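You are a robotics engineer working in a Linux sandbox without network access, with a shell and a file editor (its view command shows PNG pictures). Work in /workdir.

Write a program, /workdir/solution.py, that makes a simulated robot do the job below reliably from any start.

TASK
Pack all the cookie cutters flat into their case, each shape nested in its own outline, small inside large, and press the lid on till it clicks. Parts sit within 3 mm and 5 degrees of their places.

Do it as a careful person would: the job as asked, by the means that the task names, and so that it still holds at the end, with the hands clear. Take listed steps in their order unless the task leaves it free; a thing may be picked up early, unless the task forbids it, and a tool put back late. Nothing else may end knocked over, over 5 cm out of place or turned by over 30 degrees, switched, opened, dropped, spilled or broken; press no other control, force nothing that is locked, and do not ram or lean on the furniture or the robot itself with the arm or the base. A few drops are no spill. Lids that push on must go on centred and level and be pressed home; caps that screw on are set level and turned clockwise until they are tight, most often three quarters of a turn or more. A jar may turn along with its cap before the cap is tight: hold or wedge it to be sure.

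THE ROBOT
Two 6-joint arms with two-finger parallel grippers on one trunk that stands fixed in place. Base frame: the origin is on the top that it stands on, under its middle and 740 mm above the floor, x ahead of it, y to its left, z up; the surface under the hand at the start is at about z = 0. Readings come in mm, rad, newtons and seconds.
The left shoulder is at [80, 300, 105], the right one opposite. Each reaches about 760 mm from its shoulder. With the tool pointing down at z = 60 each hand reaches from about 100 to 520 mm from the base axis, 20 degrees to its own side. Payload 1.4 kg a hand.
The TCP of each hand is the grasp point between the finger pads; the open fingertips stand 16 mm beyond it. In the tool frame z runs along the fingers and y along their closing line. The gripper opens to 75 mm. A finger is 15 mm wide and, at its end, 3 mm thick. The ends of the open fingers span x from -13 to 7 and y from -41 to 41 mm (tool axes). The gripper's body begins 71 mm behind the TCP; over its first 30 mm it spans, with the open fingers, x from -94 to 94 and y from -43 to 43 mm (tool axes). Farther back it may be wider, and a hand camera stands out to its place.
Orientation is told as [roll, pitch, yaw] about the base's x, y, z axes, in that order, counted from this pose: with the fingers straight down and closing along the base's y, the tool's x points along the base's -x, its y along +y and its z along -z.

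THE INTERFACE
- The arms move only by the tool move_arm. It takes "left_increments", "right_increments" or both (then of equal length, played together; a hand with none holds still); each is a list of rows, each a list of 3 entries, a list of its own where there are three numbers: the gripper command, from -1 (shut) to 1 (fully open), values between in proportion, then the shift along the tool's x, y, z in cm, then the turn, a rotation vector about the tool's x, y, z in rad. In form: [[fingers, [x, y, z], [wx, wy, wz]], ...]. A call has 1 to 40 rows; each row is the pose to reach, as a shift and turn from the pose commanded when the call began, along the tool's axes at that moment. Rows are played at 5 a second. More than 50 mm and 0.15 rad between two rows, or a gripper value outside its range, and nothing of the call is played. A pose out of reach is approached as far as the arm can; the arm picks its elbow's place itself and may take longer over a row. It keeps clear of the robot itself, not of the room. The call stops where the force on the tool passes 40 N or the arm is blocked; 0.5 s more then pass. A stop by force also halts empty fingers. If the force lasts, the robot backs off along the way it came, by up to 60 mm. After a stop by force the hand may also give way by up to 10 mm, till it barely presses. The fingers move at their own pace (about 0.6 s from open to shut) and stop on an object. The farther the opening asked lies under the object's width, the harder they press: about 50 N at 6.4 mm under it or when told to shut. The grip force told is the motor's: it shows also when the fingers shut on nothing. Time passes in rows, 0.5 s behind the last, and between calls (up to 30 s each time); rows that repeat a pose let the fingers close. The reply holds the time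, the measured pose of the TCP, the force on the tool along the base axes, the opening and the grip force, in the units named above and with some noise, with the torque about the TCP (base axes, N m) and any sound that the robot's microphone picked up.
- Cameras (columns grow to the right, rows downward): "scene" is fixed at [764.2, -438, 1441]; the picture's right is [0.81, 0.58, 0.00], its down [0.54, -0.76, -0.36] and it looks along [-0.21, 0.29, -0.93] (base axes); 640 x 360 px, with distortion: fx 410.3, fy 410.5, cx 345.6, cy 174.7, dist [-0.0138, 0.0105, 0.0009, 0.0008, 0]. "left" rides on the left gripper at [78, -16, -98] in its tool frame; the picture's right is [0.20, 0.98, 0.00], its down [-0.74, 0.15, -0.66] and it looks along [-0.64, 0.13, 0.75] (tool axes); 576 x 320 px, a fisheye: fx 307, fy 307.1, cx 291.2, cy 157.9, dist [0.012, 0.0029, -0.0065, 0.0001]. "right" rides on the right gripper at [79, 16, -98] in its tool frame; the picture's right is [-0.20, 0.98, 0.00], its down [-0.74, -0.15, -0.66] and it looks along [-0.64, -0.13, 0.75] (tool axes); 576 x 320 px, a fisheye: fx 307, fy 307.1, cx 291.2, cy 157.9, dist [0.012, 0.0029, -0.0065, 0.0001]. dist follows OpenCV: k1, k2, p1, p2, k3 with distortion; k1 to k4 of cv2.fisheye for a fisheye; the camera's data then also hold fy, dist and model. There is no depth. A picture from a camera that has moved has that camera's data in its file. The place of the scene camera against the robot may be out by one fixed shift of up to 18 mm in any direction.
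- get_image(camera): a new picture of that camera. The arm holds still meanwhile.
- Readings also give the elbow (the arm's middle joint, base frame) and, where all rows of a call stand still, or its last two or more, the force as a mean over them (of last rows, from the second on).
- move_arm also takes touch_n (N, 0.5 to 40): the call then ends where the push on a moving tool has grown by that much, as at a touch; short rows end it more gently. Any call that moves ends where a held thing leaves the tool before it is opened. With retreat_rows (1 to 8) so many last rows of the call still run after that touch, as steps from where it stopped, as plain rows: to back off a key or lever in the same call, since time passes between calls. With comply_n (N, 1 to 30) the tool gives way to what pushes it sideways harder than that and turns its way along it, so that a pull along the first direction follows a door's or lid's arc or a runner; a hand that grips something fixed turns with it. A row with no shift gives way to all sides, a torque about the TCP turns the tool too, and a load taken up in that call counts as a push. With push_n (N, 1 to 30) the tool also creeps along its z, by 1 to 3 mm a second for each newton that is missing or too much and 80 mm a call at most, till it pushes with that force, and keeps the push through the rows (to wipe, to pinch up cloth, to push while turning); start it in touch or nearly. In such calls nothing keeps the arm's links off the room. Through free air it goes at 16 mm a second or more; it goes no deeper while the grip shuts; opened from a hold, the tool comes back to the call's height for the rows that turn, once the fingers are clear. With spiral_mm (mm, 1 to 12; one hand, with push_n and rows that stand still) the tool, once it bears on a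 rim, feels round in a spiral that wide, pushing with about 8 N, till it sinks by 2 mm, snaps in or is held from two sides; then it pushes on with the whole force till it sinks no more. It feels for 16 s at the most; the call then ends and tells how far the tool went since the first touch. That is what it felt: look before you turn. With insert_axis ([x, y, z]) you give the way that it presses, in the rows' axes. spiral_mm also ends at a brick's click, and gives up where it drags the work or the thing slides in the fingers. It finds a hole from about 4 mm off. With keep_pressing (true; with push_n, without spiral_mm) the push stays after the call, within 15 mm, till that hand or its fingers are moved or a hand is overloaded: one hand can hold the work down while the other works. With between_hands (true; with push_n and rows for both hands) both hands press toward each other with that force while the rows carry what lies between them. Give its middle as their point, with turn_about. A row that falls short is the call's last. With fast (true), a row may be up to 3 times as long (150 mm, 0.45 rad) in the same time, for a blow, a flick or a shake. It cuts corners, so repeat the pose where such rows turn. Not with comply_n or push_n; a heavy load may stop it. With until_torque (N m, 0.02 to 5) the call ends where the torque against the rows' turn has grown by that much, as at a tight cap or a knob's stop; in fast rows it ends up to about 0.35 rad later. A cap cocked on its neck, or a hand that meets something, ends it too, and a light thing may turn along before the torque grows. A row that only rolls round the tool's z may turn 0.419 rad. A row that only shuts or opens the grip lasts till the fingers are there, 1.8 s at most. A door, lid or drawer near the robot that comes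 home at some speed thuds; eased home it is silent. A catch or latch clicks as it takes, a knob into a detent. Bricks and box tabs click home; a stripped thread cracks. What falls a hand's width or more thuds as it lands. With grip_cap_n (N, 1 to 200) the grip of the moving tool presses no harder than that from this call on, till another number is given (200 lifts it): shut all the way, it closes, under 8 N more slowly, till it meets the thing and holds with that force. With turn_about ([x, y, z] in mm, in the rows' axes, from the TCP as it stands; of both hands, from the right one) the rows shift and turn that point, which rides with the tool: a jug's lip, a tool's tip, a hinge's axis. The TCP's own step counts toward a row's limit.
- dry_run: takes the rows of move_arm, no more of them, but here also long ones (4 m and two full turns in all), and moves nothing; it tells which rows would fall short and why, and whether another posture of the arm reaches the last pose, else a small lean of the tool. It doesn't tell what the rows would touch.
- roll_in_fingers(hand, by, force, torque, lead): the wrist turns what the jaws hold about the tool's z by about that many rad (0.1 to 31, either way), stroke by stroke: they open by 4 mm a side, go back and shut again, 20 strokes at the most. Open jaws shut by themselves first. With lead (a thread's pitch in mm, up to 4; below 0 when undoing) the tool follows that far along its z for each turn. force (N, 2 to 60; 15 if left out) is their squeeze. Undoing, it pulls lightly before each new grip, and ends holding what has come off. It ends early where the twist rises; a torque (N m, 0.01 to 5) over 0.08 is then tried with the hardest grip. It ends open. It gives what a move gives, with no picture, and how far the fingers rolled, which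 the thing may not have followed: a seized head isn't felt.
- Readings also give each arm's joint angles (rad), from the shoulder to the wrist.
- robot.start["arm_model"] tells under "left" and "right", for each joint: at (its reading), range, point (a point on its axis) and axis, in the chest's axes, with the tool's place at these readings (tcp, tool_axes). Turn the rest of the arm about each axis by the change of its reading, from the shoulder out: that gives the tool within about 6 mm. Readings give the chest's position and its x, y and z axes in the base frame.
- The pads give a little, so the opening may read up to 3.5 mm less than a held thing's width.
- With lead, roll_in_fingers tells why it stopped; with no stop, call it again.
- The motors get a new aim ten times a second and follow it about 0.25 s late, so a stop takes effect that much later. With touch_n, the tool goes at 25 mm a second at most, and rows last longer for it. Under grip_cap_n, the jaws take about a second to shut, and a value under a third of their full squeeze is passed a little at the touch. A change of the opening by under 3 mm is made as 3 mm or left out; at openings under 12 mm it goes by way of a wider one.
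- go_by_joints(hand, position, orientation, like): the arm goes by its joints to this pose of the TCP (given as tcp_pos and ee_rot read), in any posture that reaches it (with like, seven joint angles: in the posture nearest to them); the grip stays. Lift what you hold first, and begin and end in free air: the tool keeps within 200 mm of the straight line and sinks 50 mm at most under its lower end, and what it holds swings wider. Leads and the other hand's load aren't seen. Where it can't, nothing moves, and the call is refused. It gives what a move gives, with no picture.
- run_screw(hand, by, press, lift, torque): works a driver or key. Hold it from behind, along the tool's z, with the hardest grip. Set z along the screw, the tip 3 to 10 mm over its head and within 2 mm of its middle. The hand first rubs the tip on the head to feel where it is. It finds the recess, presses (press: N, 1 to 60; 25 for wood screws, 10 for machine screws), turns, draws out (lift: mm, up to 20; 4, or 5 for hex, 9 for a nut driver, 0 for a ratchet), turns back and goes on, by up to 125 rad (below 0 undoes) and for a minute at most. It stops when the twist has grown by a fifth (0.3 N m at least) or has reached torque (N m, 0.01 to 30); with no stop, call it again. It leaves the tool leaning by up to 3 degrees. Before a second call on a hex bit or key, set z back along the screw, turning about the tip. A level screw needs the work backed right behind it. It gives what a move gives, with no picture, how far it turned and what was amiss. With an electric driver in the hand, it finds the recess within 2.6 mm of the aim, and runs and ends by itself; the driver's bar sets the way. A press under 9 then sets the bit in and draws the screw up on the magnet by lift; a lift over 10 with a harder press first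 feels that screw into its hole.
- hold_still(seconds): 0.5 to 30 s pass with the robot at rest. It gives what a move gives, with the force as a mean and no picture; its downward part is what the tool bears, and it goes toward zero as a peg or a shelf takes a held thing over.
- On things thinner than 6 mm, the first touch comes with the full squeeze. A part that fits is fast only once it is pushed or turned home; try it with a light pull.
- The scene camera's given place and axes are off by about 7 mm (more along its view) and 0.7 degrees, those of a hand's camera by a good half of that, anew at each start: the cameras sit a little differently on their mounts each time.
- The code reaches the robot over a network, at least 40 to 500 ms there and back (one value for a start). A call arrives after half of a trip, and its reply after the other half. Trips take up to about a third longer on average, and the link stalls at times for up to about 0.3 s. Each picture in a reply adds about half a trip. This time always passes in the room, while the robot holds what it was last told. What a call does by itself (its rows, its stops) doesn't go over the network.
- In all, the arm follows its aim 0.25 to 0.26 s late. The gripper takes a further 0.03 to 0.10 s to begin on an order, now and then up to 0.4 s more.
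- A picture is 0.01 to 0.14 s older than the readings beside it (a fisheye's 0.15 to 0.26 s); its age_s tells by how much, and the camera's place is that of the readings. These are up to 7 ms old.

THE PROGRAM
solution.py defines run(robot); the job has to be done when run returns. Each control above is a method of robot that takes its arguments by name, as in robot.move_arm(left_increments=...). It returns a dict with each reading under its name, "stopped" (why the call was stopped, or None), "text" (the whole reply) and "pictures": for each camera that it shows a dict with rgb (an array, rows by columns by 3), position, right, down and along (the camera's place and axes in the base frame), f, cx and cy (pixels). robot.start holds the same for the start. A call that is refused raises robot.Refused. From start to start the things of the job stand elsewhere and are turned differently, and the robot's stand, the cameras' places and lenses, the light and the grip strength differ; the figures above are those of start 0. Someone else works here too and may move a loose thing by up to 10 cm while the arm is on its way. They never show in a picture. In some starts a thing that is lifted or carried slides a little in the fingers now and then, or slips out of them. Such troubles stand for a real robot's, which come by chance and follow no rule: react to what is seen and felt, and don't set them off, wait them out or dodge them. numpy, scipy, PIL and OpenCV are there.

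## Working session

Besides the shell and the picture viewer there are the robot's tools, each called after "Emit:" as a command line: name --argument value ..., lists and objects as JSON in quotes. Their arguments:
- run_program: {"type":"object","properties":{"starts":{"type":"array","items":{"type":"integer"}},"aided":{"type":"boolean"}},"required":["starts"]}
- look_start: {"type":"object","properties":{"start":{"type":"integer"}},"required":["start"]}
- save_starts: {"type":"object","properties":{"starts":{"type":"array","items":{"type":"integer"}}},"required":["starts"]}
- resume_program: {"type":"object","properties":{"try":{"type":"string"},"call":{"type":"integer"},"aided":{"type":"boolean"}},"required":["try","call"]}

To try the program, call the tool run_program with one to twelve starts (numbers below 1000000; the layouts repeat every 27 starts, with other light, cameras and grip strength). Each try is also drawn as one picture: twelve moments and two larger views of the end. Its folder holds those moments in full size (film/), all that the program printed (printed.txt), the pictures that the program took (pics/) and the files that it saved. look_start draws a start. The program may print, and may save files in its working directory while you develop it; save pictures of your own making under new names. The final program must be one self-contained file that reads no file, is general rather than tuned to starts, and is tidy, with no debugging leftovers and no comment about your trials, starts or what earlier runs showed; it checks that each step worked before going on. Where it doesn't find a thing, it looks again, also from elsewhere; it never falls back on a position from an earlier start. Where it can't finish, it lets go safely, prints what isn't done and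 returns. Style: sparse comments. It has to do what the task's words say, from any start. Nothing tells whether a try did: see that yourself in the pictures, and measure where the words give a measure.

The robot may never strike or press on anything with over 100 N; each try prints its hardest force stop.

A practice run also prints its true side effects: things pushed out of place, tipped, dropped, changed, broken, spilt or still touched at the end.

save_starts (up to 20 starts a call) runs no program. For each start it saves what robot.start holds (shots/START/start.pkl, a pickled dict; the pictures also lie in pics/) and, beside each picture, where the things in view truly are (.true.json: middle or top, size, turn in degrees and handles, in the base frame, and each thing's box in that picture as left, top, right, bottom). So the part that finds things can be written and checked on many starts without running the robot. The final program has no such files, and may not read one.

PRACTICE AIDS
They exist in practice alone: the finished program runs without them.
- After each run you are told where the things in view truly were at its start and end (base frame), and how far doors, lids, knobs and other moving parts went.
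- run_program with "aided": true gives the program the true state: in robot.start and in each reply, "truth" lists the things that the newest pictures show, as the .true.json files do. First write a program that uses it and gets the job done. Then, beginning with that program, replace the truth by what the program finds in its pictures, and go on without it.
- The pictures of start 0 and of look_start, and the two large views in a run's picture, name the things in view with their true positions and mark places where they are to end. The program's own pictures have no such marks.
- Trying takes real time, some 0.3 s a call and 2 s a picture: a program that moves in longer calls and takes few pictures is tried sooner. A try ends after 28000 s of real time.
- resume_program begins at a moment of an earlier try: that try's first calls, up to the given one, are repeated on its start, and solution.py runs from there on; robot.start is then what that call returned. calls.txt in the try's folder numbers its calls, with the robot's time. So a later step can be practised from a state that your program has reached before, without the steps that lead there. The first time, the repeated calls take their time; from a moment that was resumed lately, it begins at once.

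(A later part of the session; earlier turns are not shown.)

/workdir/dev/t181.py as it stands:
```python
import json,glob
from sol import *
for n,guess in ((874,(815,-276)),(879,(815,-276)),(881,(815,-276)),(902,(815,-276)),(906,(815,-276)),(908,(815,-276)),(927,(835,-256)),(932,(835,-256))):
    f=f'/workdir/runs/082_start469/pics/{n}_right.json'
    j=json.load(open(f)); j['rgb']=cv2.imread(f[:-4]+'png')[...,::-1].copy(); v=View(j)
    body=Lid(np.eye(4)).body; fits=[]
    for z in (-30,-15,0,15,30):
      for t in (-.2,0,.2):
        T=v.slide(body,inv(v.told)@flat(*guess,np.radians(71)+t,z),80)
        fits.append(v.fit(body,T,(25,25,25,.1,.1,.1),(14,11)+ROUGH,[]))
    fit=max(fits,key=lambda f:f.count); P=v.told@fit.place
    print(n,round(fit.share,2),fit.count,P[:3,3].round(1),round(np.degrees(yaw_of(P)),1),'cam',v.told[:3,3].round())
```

```bash
cd /workdir; cp dev/final_082.py solution.py; cmp solution.py runs/082_start462/solution.py && echo "same as validated run 082"; grep -c RED runs/088_start462/log.txt; grep -v "^tip\|^follow\|^#\|^survey" runs/088_start462/log.txt | cut -c1-200 | sed -n 20,220p; echo ----; cat runs/082_start462/printed.txt
```

```text
same as validated run 082
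0
spot 1 [450. -30.] 0.00 round 0.15 8
spot 1 [450. -30.] 13.00 round 0.18 9
spot 1 [102. 318.] 0.00 None 0 0
spot 1 [ 102. -204.] 0.00 None 0 0
spot 1 [276. -30.] 0.00 round 0.50 68
spot 1 [ 102. -378.] 0.00 None 0 0
spot 1 [276. 318.] 0.00 None 0 0
spot 1 [ 624. -204.] 0.00 round 0.51 46
spot 1 [ 624. -204.] 13.00 round 0.34 34
spot 1 [102. -30.] 0.00 None 0 0
spot 1 [ 450. -378.] 0.00 round 0.34 31
spot 1 [ 450. -378.] 13.00 round 0.40 36
spot 1 [102. 144.] 0.00 None 0 0
spot 1 [624. -30.] 0.00 None 0 0
spot 1 [624. -30.] 13.00 None 0 0
spot 1 [ 450. -726.] 0.00 None 0 0
spot 1 [ 276. -378.] 0.00 None 0 0
spot 1 [ 276. -552.] 0.00 None 0 0
spot 1 [276. 144.] 0.00 None 0 0
spot 1 [ 450. -552.] 0.00 None 0 0
spot 1 [450. 144.] 0.00 None 0 0
spot 1 [450. 318.] 0.00 None 0 0
spot 1 [ 624. -726.] 0.00 None 0 0
spot 1 [ 624. -552.] 0.00 None 0 0
spot 1 [ 624. -378.] 0.00 None 0 0
spot 1 [624. 144.] 0.00 None 0 0
spot 1 [ 798. -552.] 0.00 None 0 0
spot 1 [ 798. -378.] 0.00 None 0 0
TROUBLE a medium cutter was not found 
spot 1 [327. -18.] 0.00 round 0.30 39
spot 1 [327. -18.] 0.00 round 0.52 34
spot 1 [327. -18.] 0.00 round 0.40 51
spot 1 [327. -18.] 13.00 round 0.30 39
PHANTOM medium yellow cutter [327. -18.]
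spot 1 [ 439.8 -201.3] 0.00 round 0.28 33
spot 1 [ 439.8 -201.3] 13.00 round 0.35 34
spot 1 [ 450. -204.] 0.00 round 0.39 45
spot 1 [ 450. -204.] 13.00 round 0.38 44
spot 1 [ 798. -204.] 0.00 round 0.09 7
spot 1 [ 798. -204.] 13.00 round 0.15 10
spot 1 [450. -30.] 0.00 round 0.31 34
spot 1 [450. -30.] 13.00 round 0.20 13
spot 1 [ 276. -204.] 0.00 round 0.31 33
spot 1 [ 276. -204.] 13.00 round 0.37 35
spot 1 [ 102. -204.] 0.00 None 0 0
spot 1 [102. 318.] 0.00 None 0 0
spot 1 [276. -30.] 0.00 round 0.44 58
spot 1 [ 102. -378.] 0.00 None 0 0
spot 1 [276. 318.] 0.00 None 0 0
spot 1 [ 624. -204.] 0.00 round 0.80 57
pick medium round cutter [ 515.1 -226.4   47.1] cost 2.51 q [ -55.7  824.6  936.2 1288.7 -623.8 -659.5] tilt 1.57 52.00
at grasp [  0.2   0.4   1.2  -0.6 -10.6   2.1]
nudge [ 0.   0.   0.   2.9  0.  15.5] [ 0.3 -0.6 -0.4  7.9  1.7 12.3] [ 0.  0.  0. 12.  0. 16.]
at grasp [ 0.9 -0.6 -0.4  5.6  4.7 -3.2]
take medium round cutter 22.00 0.00 [ 0.7 -0.6 -0.3]
TROUBLE the fingers missed the medium round cutter 
spot 1 [ 515.1 -226.4] 0.00 round 0.40 39
spot 1 [ 515.1 -226.4] 13.00 round 0.30 32
spot 1 [ 515.1 -226.4] 0.00 round 0.32 41
spot 1 [ 515.1 -226.4] 13.00 round 0.28 31
spot 1 [ 515.1 -226.4] 0.00 round 0.47 51
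spot 1 [ 515.1 -226.4] 13.00 round 0.21 23
PHANTOM medium yellow cutter [ 515.1 -226.4]
spot 1 [ 439.8 -201.3] 0.00 round 0.23 19
spot 1 [ 439.8 -201.3] 13.00 round 0.48 55
spot 1 [ 450. -204.] 0.00 round 0.27 32
spot 1 [ 450. -204.] 13.00 round 0.17 19
spot 1 [ 450. -378.] 0.00 round 0.32 32
spot 1 [ 450. -378.] 13.00 round 0.84 52
pick medium round cutter [ 411.2 -294.9   52.1] cost 1.92 q [ 129.6  475.8 1410.7 1292.2  329.7  947.7] tilt 1.57 52.00
at grasp [2.2 2.7 1.4 0.2 0.3 2.1]
nudge [  0.  -10.2   0.    3.1   3.3   0. ] [-0.2 -4.8  0.2  0.3 -0.4 -0.5] [ 0. 29.  0.  6. 14.  0.]
nudge [ 0.  -5.6  0.   2.5  3.6  0. ] [ -0.4 -10.5   0.3   1.5   3.5  -0.7] [ 0.  33.   0.   9.8 19.   0. ]
at grasp [-0.9 -1.3 -0.   6.9 -4.9 -8. ]
take medium round cutter 22.00 0.00 [-0.8 -1.3  0.2]
TROUBLE the fingers missed the medium round cutter 
spot 1 [ 411.2 -294.9] 0.00 None 0 0
spot 1 [ 411.2 -294.9] 13.00 round 0.31 25
spot 1 [ 411.2 -294.9] 0.00 round 0.84 38
pick medium round cutter [ 397.3 -288.7   32.6] cost 2.56 q [ 205.3  133.  1958.5  795.5  425.   985.1] tilt 1.57 52.00
at grasp [-0.3 -0.8  0.7 -5.5 -1.2  4.1]
at grasp [-0.3 -0.8  0.7 -5.5 -1.2  4.1]
take medium round cutter 22.00 0.00 [0.4 0.4 0.8]
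TROUBLE the fingers missed the medium round cutter 
spot 1 [ 397.3 -288.7] 0.00 round 0.25 12
spot 1 [ 397.3 -288.7] 13.00 round 0.88 60
pick medium round cutter [ 384.4 -275.4   42.8] cost 1.43 q [  -4.3  339.7 1627.9 1161.4  -25.   835.9] tilt 1.57 52.00
at grasp [ 0.7  0.   0.7  0.9 -2.5 -1.2]
at grasp [ 0.7  0.   0.7  0.9 -2.5 -1.2]
take medium round cutter 22.00 0.00 [2.1 1.1 0.3]
TROUBLE the fingers missed the medium round cutter 
spot 1 [ 384.4 -275.4] 0.00 None 0 0
spot 1 [ 384.4 -275.4] 13.00 round 0.47 46
spot 1 [ 384.4 -275.4] 0.00 round 0.68 80
spot 1 [ 384.4 -275.4] 13.00 round 0.48 31
spot 1 [ 384.4 -275.4] 0.00 round 0.73 38
pick medium round cutter [ 440.8 -263.3   14.1] cost -1.97 q [ -38.5  440.6 1579.2 1066.2  -69.4  921.1] tilt 0.60 22.40
again 0.18 15 [ 10.6   1.1  -7.5  25.1  -3.1 -41. ]
again 0.29 21 [  3.2  -6.7 -10.7  28.7 -20.1  -7.6]
TROUBLE the medium round cutter is not where it was 
spot 1 [ 440.8 -263.3] 0.00 round 0.28 37
spot 1 [ 440.8 -263.3] 13.00 round 0.29 33
spot 1 [ 440.8 -263.3] 0.00 round 0.34 39
spot 1 [ 440.8 -263.3] 13.00 round 0.30 32
spot 1 [ 440.8 -263.3] 0.00 round 0.69 31
spot 1 [ 440.8 -263.3] 13.00 round 0.35 40
PHANTOM medium yellow cutter [ 440.8 -263.3]
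spot 1 [ 439.8 -201.3] 0.00 round 0.25 20
spot 1 [ 439.8 -201.3] 13.00 round 0.48 31
spot 1 [ 450. -204.] 0.00 round 0.43 49
spot 1 [ 450. -204.] 13.00 round 0.40 46
spot 1 [ 450. -378.] 0.00 round 0.40 35
spot 1 [ 450. -378.] 13.00 round 0.85 50
pick medium round cutter [ 409.5 -298.1   38.2] cost 3.07 q [  416.1   266.6  1954.8   949.5   538.  -1935.1] tilt 1.57 52.00
at grasp [ 0.1 -0.5  0.1  4.2 -0.3  0.2]
at grasp [ 0.1 -0.5  0.1  4.2 -0.3  0.2]
take medium round cutter 22.00 0.00 [0.9 0.4 0.1]
TROUBLE the fingers missed the medium round cutter 
spot 1 [ 409.5 -298.1] 0.00 None 0 0
spot 1 [ 409.5 -298.1] 13.00 round 0.38 29
spot 1 [ 409.5 -298.1] 0.00 round 0.82 41
pick medium round cutter [ 401.  -292.5   23.9] cost 3.61 q [ -35.2  445.  1556.2 1154.7    2.7  807.7] tilt 1.57 52.00
at grasp [-0.7  1.1 -0.2 -1.6 -4.6 -0.3]
at grasp [-0.7  1.1 -0.2 -1.6 -4.6 -0.3]
take medium round cutter 22.00 0.00 [-0.1  1.9  0.1]
TROUBLE the fingers missed the medium round cutter 
Traceback (most recent call last):
  File "solution.py", line 2666, in run
    try: dev_main(Spy(robot))
         ~~~~~~~~^^^^^^^^^^^^
  File "solution.py", line 2683, in dev_main
    P.pack()
    ~~~~~~^^
  File "solution.py", line 2434, in pack
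    if not any(self.persist(self.pack_next, 14) for _ in range(60)):
           ~~~^^^^^^^^^^^^^^^^^^^^^^^^^^^^^^^^^^^^^^^^^^^^^^^^^^^^^
  File "solution.py", line 2434, in <genexpr>
    if not any(self.persist(self.pack_next, 14) for _ in range(60)):
               ~~~~~~~~~~~~^^^^^^^^^^^^^^^^^^^^
  File "solution.py", line 2099, in persist
    return step()
  File "solution.py", line 2428, in pack_next
    self.fetch(cutter)
    ~~~~~~~~~~^^^^^^^^
  File "solution.py", line 2370, in fetch
    cutter = spot if spot.shape else self.find_cutter(spot)
                                     ~~~~~~~~~~~~~~~~^^^^^^
  File "solution.py", line 2325, in find_cutter
    view = self.go_and_look(np.r_[near, HEIGHT / 2], attempt + self.setbacks)
  File "solution.py", line 1690, in go_and_look
    if not self.go_to_first(self.plan.viewpoints(target, rolls, **options)):
           ~~~~~~~~~~~~~~~~^^^^^^^^^^^^^^^^^^^^^^^^^^^^^^^^^^^^^^^^^^^^^^^^
  File "solution.py", line 1681, in go_to_first
    self.travel(path)
    ~~~~~~~~~~~^^^^^^
  File "solution.py", line 1650, in travel
    self.move(path)
    ~~~~~~~~~^^^^^^
  File "solution.py", line 1646, in move
    if not self.arm.follow(path, **options):
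           ~~~~~~~~~~~~~~~^^^^^^^^^^^^^^^^^
  File "solution.py", line 682, in follow
    done = self.play(orders, **options)
  File "solution.py", line 638, in play
    self.read(self.robot.move_arm(**self.rows(part), **options))
              ~~~~~~~~~~~~~~~~~~~^^^^^^^^^^^^^^^^^^^^^^^^^^^^^^
  File "solution.py", line 2654, in f
    if len(LOG)>LIMIT: raise RuntimeError('call limit')
                       ^^^^^^^^^^^^^^^^^^^^^^^^^^^^^^^^
RuntimeError: call limit
----
Trying again: the large round cutter could not be lined up.
Trying again: the medium round cutter does not show in its pocket.
Trying again: the medium round cutter does not show in its pocket.
Trying again: a medium cutter was not found.
Trying again: the fingers missed the medium round cutter.
Trying again: the fingers missed the medium round cutter.
Trying again: the fingers missed the medium round cutter.
Trying again: the medium round cutter is not where it was.
Trying again: a medium cutter was not found.
Trying again: a medium cutter was not found.
Trying again: the fingers missed the medium round cutter.
Trying again: the fingers missed the medium round cutter.
Trying again: a medium cutter was not found.
Trying again: a medium cutter was not found.
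Trying again: a medium cutter was not found.
Trying again: a medium cutter was not found.
Trying again: a medium cutter was not found.
Trying again: a medium cutter was not found.
Trying again: the medium round cutter is not where it was.
The cutters are packed and the lid has clicked shut.
```

```bash
cd /workdir; grep -n "def spot_cutter" -A48 solution.py; grep -n "def survey" -A50 solution.py; grep -n "def persist" -A45 solution.py; grep -n "def pick(" -A60 solution.py
```

```text
1759:    def spot_cutter(self, view, level, near, radius):
1760-        """The cutter of that size that shows around a point, or None. The table takes note of it."""
1761-        table = self.table
1762-        for foot in (0., CASE_RIDGE)[:1 + table.covers(near, radius)]:
1763-            fit, shape = self.match_cutter(view, level, near, radius, foot)
1764-            if fit.good(.72) and norm(fit.place[:3, 3]) < 400:
1765-                break
1766-        else:
1767-            return None
1768-        cutter = Cutter(level, None, shape)
1769-        self.note(cutter, fit, fresh=True)
1770-        if cutter.on_side and apply(inv(cutter.place), self.dropped_at)[2] > HEIGHT / 2:
1771-            cutter.swap_ends()  # both ends look alike; it has most likely toppled away from where it fell
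1772-        for old in [c for c in table.loose if c.level == level]:
1773-            if old.shape == shape or norm((old.place - cutter.place)[:2, 3]) < 40:
1774-                table.loose.remove(old)
1775-                if not old.shape and not foot:
1776-                    table.refine_shift((cutter.place - old.place)[:2, 3])
1777-        table.loose.append(cutter)
1778-        return cutter
1779-
1780-    def note(self, cutter, fit, fresh=False):
1781-        place = self.arm.camera() @ fit.place
1782-        if abs(place[2, 3]) < 10 + 5 * fresh and tilt_of(place) < .08 and not self.table.covers(place[:2, 3]):
1783-            self.arm.learn('thing', fit, fresh)
1784-            place = self.arm.camera() @ fit.place
1785-        cutter.place = levelled(place, place[2, 3]) if tilt_of(place) < .06 else place
1786-
1787-    def see_again(self, cutter):
1788-        """Measures a cutter anew. If it stays too dark under the lowered hand, the look from above has to do."""
1789-        view, back = self.look(), inv(self.arm.camera())
1790-        others = self.contents(back @ self.table.case) + [(case_body(), back @ self.table.case)]
1791-        for slide in (False, True):
1792-            start = view.slide(cutter.body, back @ cutter.place, 30) if slide else back @ cutter.place
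1793-            fit = view.fit(cutter.body, start, (8, 8, 6, .04, .04, .1), ROUGH, others)
1794-            if fit.good(.62 if slide else .7):
1795-                return self.note(cutter, fit)
1796-        if self.setbacks < 2 or (self.arm.tool() @ PAD - cutter.place)[2, 3] > HEIGHT + 10:
1797-            trouble, cutter.shape = Trouble(f'the {cutter} is not where it was'), None
1798-            raise trouble
1799-
1800-    def see_held(self, view, case=None, known=True):
1801-        """Measures how the thing sits in the fingers. A faint picture does not overrule a known pose."""
1802-        body, start = self.held.body, self.sight
1803-        others = [] if case is None else self.contents(case) + [(case_body(), case)]
1804-        fit = view.fit(body, start, (4, 4, 4, .08, .08, .1), ROUGH, others)
1805-        if not fit.good(.78):
1806-            pad = inv(self.arm.mount()) @ PAD
1807-            starts = [view.slide(body, pad @ pose(turn=(0, turn, 0)) @ inv(pad) @ start, 30)
1574:    def survey(self, picture=None):
1575-        picture = picture or self.robot.get_image(camera='scene')['pictures']['scene']
1576-        self.table.update(View(picture), np.vstack([POLE] + [arm.balls(arm.q) for arm in (self.arm, self.idle)]))
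1577-        if isinstance(self.held, Lid):
1578-            self.table.lid = None
1579-
1580-    def fold(self, arm, goal):
1581-        arm.anchor()
1582-        if not arm.follow([arm.angles(blend(arm.tool(), goal, s)) for s in np.linspace(0, 1, 6)[1:]]):
1583-            print(f'The {arm.side} arm did not fold all the way.')
1584-
1585-    def prepare(self):
1586-        """Folds both arms out of the view, chooses the one nearer to the case and calibrates it there."""
1587-        table = self.table
1588-        if self.main is None:
1589-            self.survey(self.robot.start['pictures']['scene'])
1590-            for radius in (210, 170):
1591-                for arm in (self.arm, self.idle):
1592-                    self.fold(arm, arm.folded(radius))
1593-                self.survey()
1594-                if table.case is not None:
1595-                    break
1596-            else:
1597-                raise Trouble('the case was not found')
1598-            at = table.case[:3, 3]
1599-            self.arm, self.idle = sorted((self.arm, self.idle), key=lambda arm: norm(arm.chain.base - at))
1600-            self.main = self.arm
1601-            self.fold(self.idle, self.idle.parked())
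1602-        self.calibrate()
1603-
1604-    def calibrate(self):
1605-        """Looks at the case from three sides, which tells how the arm's readings and the scene camera are off."""
1606-        table, told = self.table, self.table.case
1607-        self.plan = Planner(self.arm, self.idle, table)
1608-        self.find_case(fresh=True)
1609-        for roll in (1.3, -1.3):
1610-            if self.go_to_first(self.plan.viewpoints(apply(table.case, (0, 0, CASE_FLOOR)), [roll], [85, 110])):
1611-                self.see_case(self.look(), wide=True)
1612-        table.trust['case'] = 1
1613-        self.stand_back(0)
1614-        place, share = table.top.case
1615-        if share > .5 and norm((place - told)[:2, 3]) > 35:
1616-            told = place
1617-        table.shift_by((table.case - told)[:2, 3])
1618-        table.trust['case'] = .68
1619-        self.survey()
1620-        self.stand_back(1)
1621-
1622-    def change_arms(self):
1623-        if not self.go_to_first([self.arm.parked(), self.arm.folded(175), self.arm.folded(210)]):
1624-            raise Trouble('the arm could not be folded')
2064:    def persist(self, step, tries):
2065-        """Repeats a step that went wrong."""
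2066-        for attempt in range(tries):
2067-            try:
2068-                self.setbacks = attempt
2069-                if attempt:
2070-                    self.recover(attempt)
2071-                return step()
2072-            except (Trouble, self.robot.Refused, ValueError, cv2.error) as trouble:
2073-                if attempt == tries - 1:
2074-                    raise Trouble(trouble)
2075-                print(f'Trying again: {trouble}.')
2076-
2077-    def let_go_safely(self):
2078-        try:
2079-            self.persist(lambda: self.held is None or self.set_aside(lambda place: True), 3)
2080-        except Trouble:
2081-            height = self.table.room(self.plan.points(self.arm.tool(), self.arm.width)[0]).min()
2082-            self.arm.follow([self.plan.lifted(self.arm.q, -height * s) for s in (.3, .6, 1)], step=8, free=False)
2083-            self.arm.grip(75)
2084-            self.held = None
2085-        if self.plan is not None:
2086-            self.arm.follow(self.plan.climb(self.arm.q), step=18)
2087-
2088-
2089-class Packer(Worker):
2090-    """Packs the cutters from the smallest on, each larger one lowered over those in its pocket."""
2091-
2092-    def __init__(self, robot):
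2093-        super().__init__(robot)
2094-        self.redone = dict.fromkeys(POCKETS, 0)
2095-
2096-    def fit_packed(self, view, case, cutter, spread, reaches=(6, 4, 3, 2, 2), shift=np.eye(4)):
2097-        others = [(c.body, case @ c.place) for c in self.table.nests[cutter.shape] if c is not cutter]
2098-        others += self.load_in_view() + [(case_body(), case)]
2099-        return view.fit(cutter.body, case @ cutter.place @ shift, spread, reaches, others)
2100-
2101-    def seek_packed(self, view, case, cutter):
2102-        """Fits a cutter that lies flat in its pocket, but may have been pushed."""
2103-        spread = (3, 3, .3, .008, .008, .08)
2104-        fit = self.fit_packed(view, case, cutter, spread)
2105-        shifts = [flat(*xy) for xy in np.r_[circle(4, 6), circle(8, 10)]] + [flat(0, 0, .2), flat(0, 0, -.2)]
2106-        if not fit.good(.72):
2107-            fit = best_fit([fit] + [self.fit_packed(view, case, cutter, spread, shift=T) for T in shifts], 20)
2108-        return fit
2109-
1949:    def pick(self, thing, grips, see):
1950-        """Takes a thing, lifts it and looks how it sits. False if there is no way to it."""
1951-        arm, grip = self.arm, self.reach(thing, grips, see)
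1952-        if grip is None:
1953-            return False
1954-        self.shut(thing, grip, 200. if thing.shape == 'lid' else 18.)
1955-        self.held, self.sight, self.held_width, self.attempts = thing, inv(arm.mount()) @ grip.shut, arm.width, 0
1956-        self.plan.carry(thing, grip.shut)
1957-        self.table.remove(thing)
1958-        self.climb()
1959-        self.see_held(self.look(), known=False)
1960-        return True
1961-
1962-    def shove(self, cutter):
1963-        """Pushes a cutter that no grip gets at to a freer spot. False if there is no way to."""
1964-        arm, push = self.arm, self.hover(cutter, self.plan.shoves(cutter))
1965-        if push is None:
1966-            return False
1967-        start, end = cutter.place @ inv(push.open), cutter.place @ inv(push.shut)
1968-        self.move([self.plan.lifted(arm.angles(start), rise) for rise in (20, 10, 0)], step=12, free=False)
1969-        cutter.place, cutter.shape = end @ push.open, None
1970-        self.move([arm.angles(blend(start, end, s)) for s in (.25, .5, .75, 1)], step=8, free=False)
1971-        self.climb()
1972-        return True
1973-
1974-    def let_go(self, rise=34., back=0.):
1975-        """Opens the fingers and lifts them, after drawing them back by that much from under a leaning thing."""
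1976-        arm, self.held = self.arm, None
1977-        self.plan.carry()
1978-        arm.grip(arm.width + 14)
1979-        if back:
1980-            self.move([arm.angles(flat(*-back * unit(arm.tool()[:2, 2])) @ arm.tool())], step=6, free=False)
1981-        self.move([self.plan.lifted(arm.q, rise * s) for s in (.3, .6, 1)], step=12)
1982-
1983-    def free_places(self, radius):
1984-        """Spots of bare table in easy reach with room for a thing of that radius, and their costs."""
1985-        table, base = self.table, self.main.chain.base[:2]
1986-        xy = base + np.vstack([circle(r, int(r / 6)) for r in range(240, 580, 35)])
1987-        inner = morph(table.top.top, cv2.MORPH_ERODE, 2 * radius + 40)
1988-        xy = xy[inner[cell(xy)] & (norm(xy) > radius + 110) & (xy[:, 0] > base[0])
1989-                & (norm(xy - self.arm.chain.base[:2]) < 580) & (norm(xy - self.idle.tool()[:2, 3]) > radius + 130)]
1990-        room = table.room(np.c_[xy, np.zeros(len(xy))], ['table']) - radius
1991-        xy, room = xy[room > 18], room[room > 18]
1992-        unseen = ring_mean(~table.bare, 0, radius + 12)[cell(xy)]
1993-        return xy, 40 / room + 8 * unseen + np.abs(norm(xy - base) - 380) / 100
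1994-
1995-    def lowest_rest(self):
1996-        """The held thing just over the table: level, or else leaning on its edge so that the hand stays clear."""
1997-        tool, P = inv(self.grasp), self.held.outline
1998-        corners = np.vstack([np.c_[P, np.full(len(P), z)] for z in (0, HEIGHT)])
1999-        for lean in np.arange(0, tilt_of(tool @ DOWN) + .01, .1):
2000-            T = pose(turn=lean * unit(np.cross(UP, tool[:3, 2])))
2001-            T = raised(T, -apply(T, corners)[:, 2].min())
2002-            X, want = self.plan.points(T @ tool, self.arm.width + 14)
2003-            height = (want - X[:, 2])[:-len(P)].max() + .5
2004-            if height < 7:
2005-                break
2006-        return raised(T, max(height, 0))
2007-
2008-    def set_aside(self, handy):
2009-        """Stands the held thing on a free spot, if possible in a pose that is handy for the next grip."""
```

```bash
cd /workdir; cp src_bak_082/75_pack.py src/75_pack.py; diff -r src src_bak_082 && echo "src = final"; cat dev/t180.py; ls runs/082_start465/pics | grep png | tail -40; cat runs/082_start465/printed.txt; ls -d runs/08*
```

```text
src = final
import json,glob,pickle,sys,re
from sol import *
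CASE={459:(438,-198,-45),460:(320,-300,-90),462:(438,-198,-45),464:(368,-127,-45),465:(500,-80,0),467:(368,-198,-45),469:(438,-198,-45),473:(368,-127,-45),475:(438,-198,-45),478:(368,-127,-45),480:(438,-198,-45),483:(269,-297,135)}
rows=[]
for s,(x,y,a) in CASE.items():
    side='left' if s==454 else 'right'; case=flat(x,y,np.radians(a))
    st=pickle.load(open(f'/workdir/shots/{s%27}/start.pkl','rb')); mount=inv(read_pose(st,side))@View(st['pictures'][side]).told
    F=sorted(glob.glob(f'/workdir/runs/082_start{s}/pics/*_{side}.json'),key=lambda f:-int(f.split('/')[-1].split('_')[0]))
    best={}; good=0
    for f in F[:140]:
        j=json.load(open(f)); j['rgb']=cv2.imread(f[:-4]+'png')[...,::-1].copy(); v=View(j)
        if not v.inside(v.pixel(apply(inv(v.told),case[:3,3])),20) or norm(v.told[:2,3]-case[:2,3])>200: continue
        solids=np.vstack([finger_solids(k,60) for k in (-1,1)]); m=v.paint(apply(inv(mount),solids)); m[PALM_ROW+3:,100:480]=1
        v.blocked=cv2.dilate(m,np.ones((9,9),np.uint8)).astype(np.float32)
        cont=lambda T:[(cutter_body(sh,0),T@flat(*p,0,CASE_FLOOR)) for sh,p in POCKETS.items()]
        T=inv(v.told)@case; T=v.slide(case_body(),T,50,cont(T)); fit=v.fit(case_body(),T,(15,15,15,.08,.08,.1),(14,11)+ROUGH,cont(T))
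        if not fit.good(.55,60): continue
        good+=1
        for sh,p in POCKETS.items():
            seat=fit.place@flat(*p,0,CASE_FLOOR); out=[]
            for level in range(4 if sh=='round' else 3):
                oth=[(cutter_body(sh,l),seat) for l in range(4 if sh=='round' else 3) if l!=level]+[(case_body(),fit.place)]
                c=v.fit(cutter_body(sh,level),seat,(2,2,.3,.008,.008,.05),(4,3,2,2),oth); d=twist(inv(seat)@c.place)
                out.append((c.share*(c.count>20),norm(d[:2]),abs(np.degrees(d[5]))*(sh!='round')))
            out=np.array(out); eye=inv(seat)[:3,3]; q=out[:,0].min()-.5*norm(eye[:2])/eye[2]
            if q>best.get(sh,(-9,))[0]:
                g=np.stack(np.meshgrid(np.linspace(-42,42,105),np.linspace(42,-42,105)),-1)
                uv=v.pixel(apply(seat,np.dstack([g,g[...,0]*0+HEIGHT]))).astype(np.float32)
                best[sh]=(q,out,cv2.remap(j['rgb'][...,::-1].copy(),uv,None,cv2.INTER_CUBIC))
        if good==4: break
    print(s,' | '.join(f"{sh[:2]} {best[sh][1][:,1].max():.1f}mm {best[sh][1][:,2].max():.1f}d sh{best[sh][1][:,0].min():.2f}" for sh in best))
    col=np.vstack([best[sh][2] for sh in POCKETS]); cv2.putText(col,str(s),(2,12),0,.45,(0,0,0),2); rows.append(col)
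cv2.imwrite('../pics/nests082.png',np.hstack(rows))
841_right.png
845_scene.png
849_right.png
851_right.png
853_right.png
855_right.png
857_right.png
859_right.png
861_right.png
870_right.png
874_right.png
878_scene.png
882_right.png
884_right.png
889_right.png
893_right.png
898_right.png
901_right.png
905_right.png
909_right.png
913_right.png
915_right.png
917_right.png
919_scene.png
923_right.png
927_right.png
934_right.png
935_scene.png
939_right.png
942_right.png
945_right.png
950_right.png
958_right.png
963_right.png
970_right.png
975_right.png
983_right.png
990_right.png
995_right.png
997_right.png
Trying again: the small star cutter is not where it was.
Trying again: the small star cutter is not where it was.
Trying again: the fingers did not get down beside the small star cutter.
Trying again: the fingers did not get down beside the large square cutter.
Trying again: the large square cutter sits too badly in the fingers.
Trying again: the lid did not click.
The cutters are packed and the lid has clicked shut.
runs/080_start16
runs/080_start22
runs/080_start3
runs/080_start32
runs/080_start38
runs/080_start432
runs/081_start16
runs/081_start32
runs/081_start38
runs/081_start432
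runs/082_start459
runs/082_start460
runs/082_start462
runs/082_start464
runs/082_start465
runs/082_start467
runs/082_start469
runs/082_start473
runs/082_start475
runs/082_start478
runs/082_start480
runs/082_start483
runs/083_start469
runs/084_start469
runs/085_start234
runs/085_start26
runs/085_start30
runs/085_start39
runs/085_start459
runs/085_start462
runs/085_start469
runs/085_start54
runs/086_start30
runs/086_start462
runs/086_start469
runs/086_start54
runs/087_start26
runs/087_start39
runs/087_start469
runs/088_start462
```

```bash
cd /workdir; python3 - <<'E'
import cv2,numpy as np
ns=[861,874,882,889,893,898,901,905,909,913,915,917]
ims=[]
for n in ns:
    im=cv2.imread(f'runs/082_start465/pics/{n}_right.png'); cv2.putText(im,str(n),(5,22),0,.8,(255,0,255),2); ims.append(im)
cv2.imwrite('pics/s465_last.png',np.vstack([np.hstack(ims[i:i+3]) for i in range(0,12,3)]))
E
cd dev; sed -e 's/^CASE={.*/CASE={465:(500,-80,0)}/' -e 's/if good==4: break/if good==14: break/' -e "s/nests082.png/nests465.png/" -e "s/        for sh,p in POCKETS.items():/        for sh,p in POCKETS.items():\n            if not v.inside(v.pixel(apply(fit.place@flat(*p,0,CASE_FLOOR+HEIGHT),np.c_[circle(34,12),np.zeros(12)])),2).all(): continue/" t180.py > t181.py; timeout 400 python3 t181.py
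```

```text
465 he 1.2mm 1.1d sh0.89 | ro 1.2mm 0.0d sh0.71 | sq 0.7mm 0.7d sh0.84 | st 0.8mm 0.6d sh0.74
```

View /workdir/pics/s465_last.png

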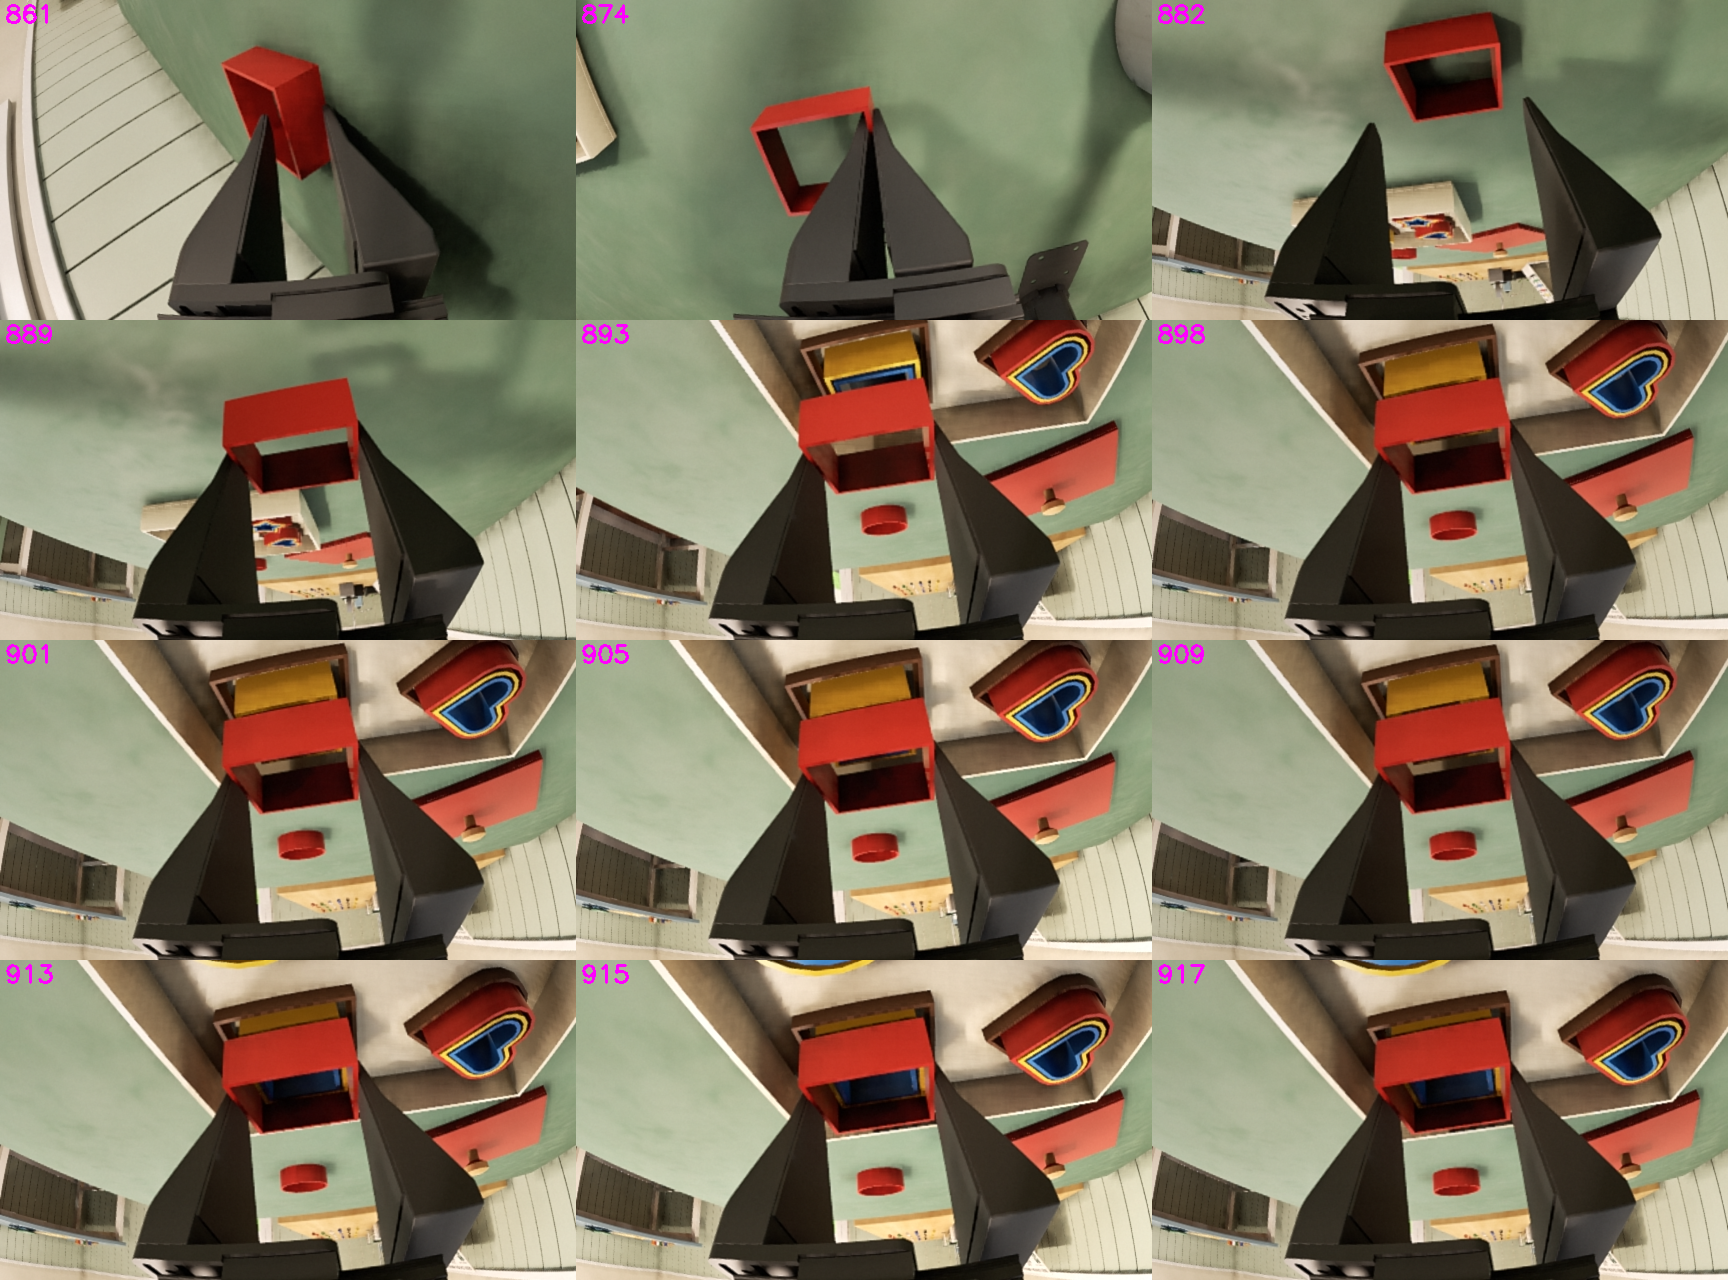

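View /workdir/pics/nests465.png

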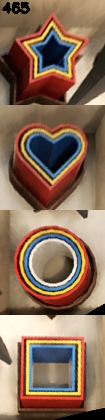

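```bash
cd /workdir; cmp solution.py dev/final_082.py && for s in 459 460 462 464 465 467 469 473 475 478 480 483; do cmp -s solution.py runs/082_start$s/solution.py && echo -n "$s same; "; tail -1 runs/082_start$s/printed.txt; done; python3 -m py_compile solution.py && echo compiles; echo "leftovers:"; grep -nE "#D|log\(|open\(|pickle|truth|imwrite|imread|json|dev_main|Spy" solution.py; grep -n "^import\|^from" solution.py; echo; grep -h "slip\|fell\|drop" runs/082_start*/printed.txt; echo; cat runs/082_start469/printed.txt
```

```text
459 same; The cutters are packed and the lid has clicked shut.
460 same; The cutters are packed and the lid has clicked shut.
462 same; The cutters are packed and the lid has clicked shut.
464 same; The cutters are packed and the lid has clicked shut.
465 same; The cutters are packed and the lid has clicked shut.
467 same; The cutters are packed and the lid has clicked shut.
469 same; Not done, as the fingers missed the lid. Not packed: none. The lid is not on.
473 same; The cutters are packed and the lid has clicked shut.
475 same; The cutters are packed and the lid has clicked shut.
478 same; The cutters are packed and the lid has clicked shut.
480 same; The cutters are packed and the lid has clicked shut.
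483 same; The cutters are packed and the lid has clicked shut.
compiles
leftovers:
936:        logs = np.log(cv2.remap(view.rgb, uv.astype(np.float32), None, cv2.INTER_LINEAR) + 10)
5:import functools
6:import itertools
8:import cv2
9:import numpy as np
10:from scipy.spatial.transform import Rotation

The large star cutter has slipped out of the fingers.

Trying again: the small star cutter is not where it was.
Trying again: the arm was stopped.
Trying again: the arm was stopped.
Trying again: the small star cutter is not on its seat.
Trying again: the fingers missed the lid.
Trying again: the fingers missed the lid.
Trying again: the fingers missed the lid.
Trying again: the fingers missed the lid.
Trying again: the fingers did not get down beside the lid.
Trying again: the fingers missed the lid.
Trying again: the fingers missed the lid.
Trying again: the fingers missed the lid.
Trying again: the fingers missed the lid.
Trying again: the fingers missed the lid.
Trying again: the fingers missed the lid.
Not done, as the fingers missed the lid. Not packed: none. The lid is not on.
```

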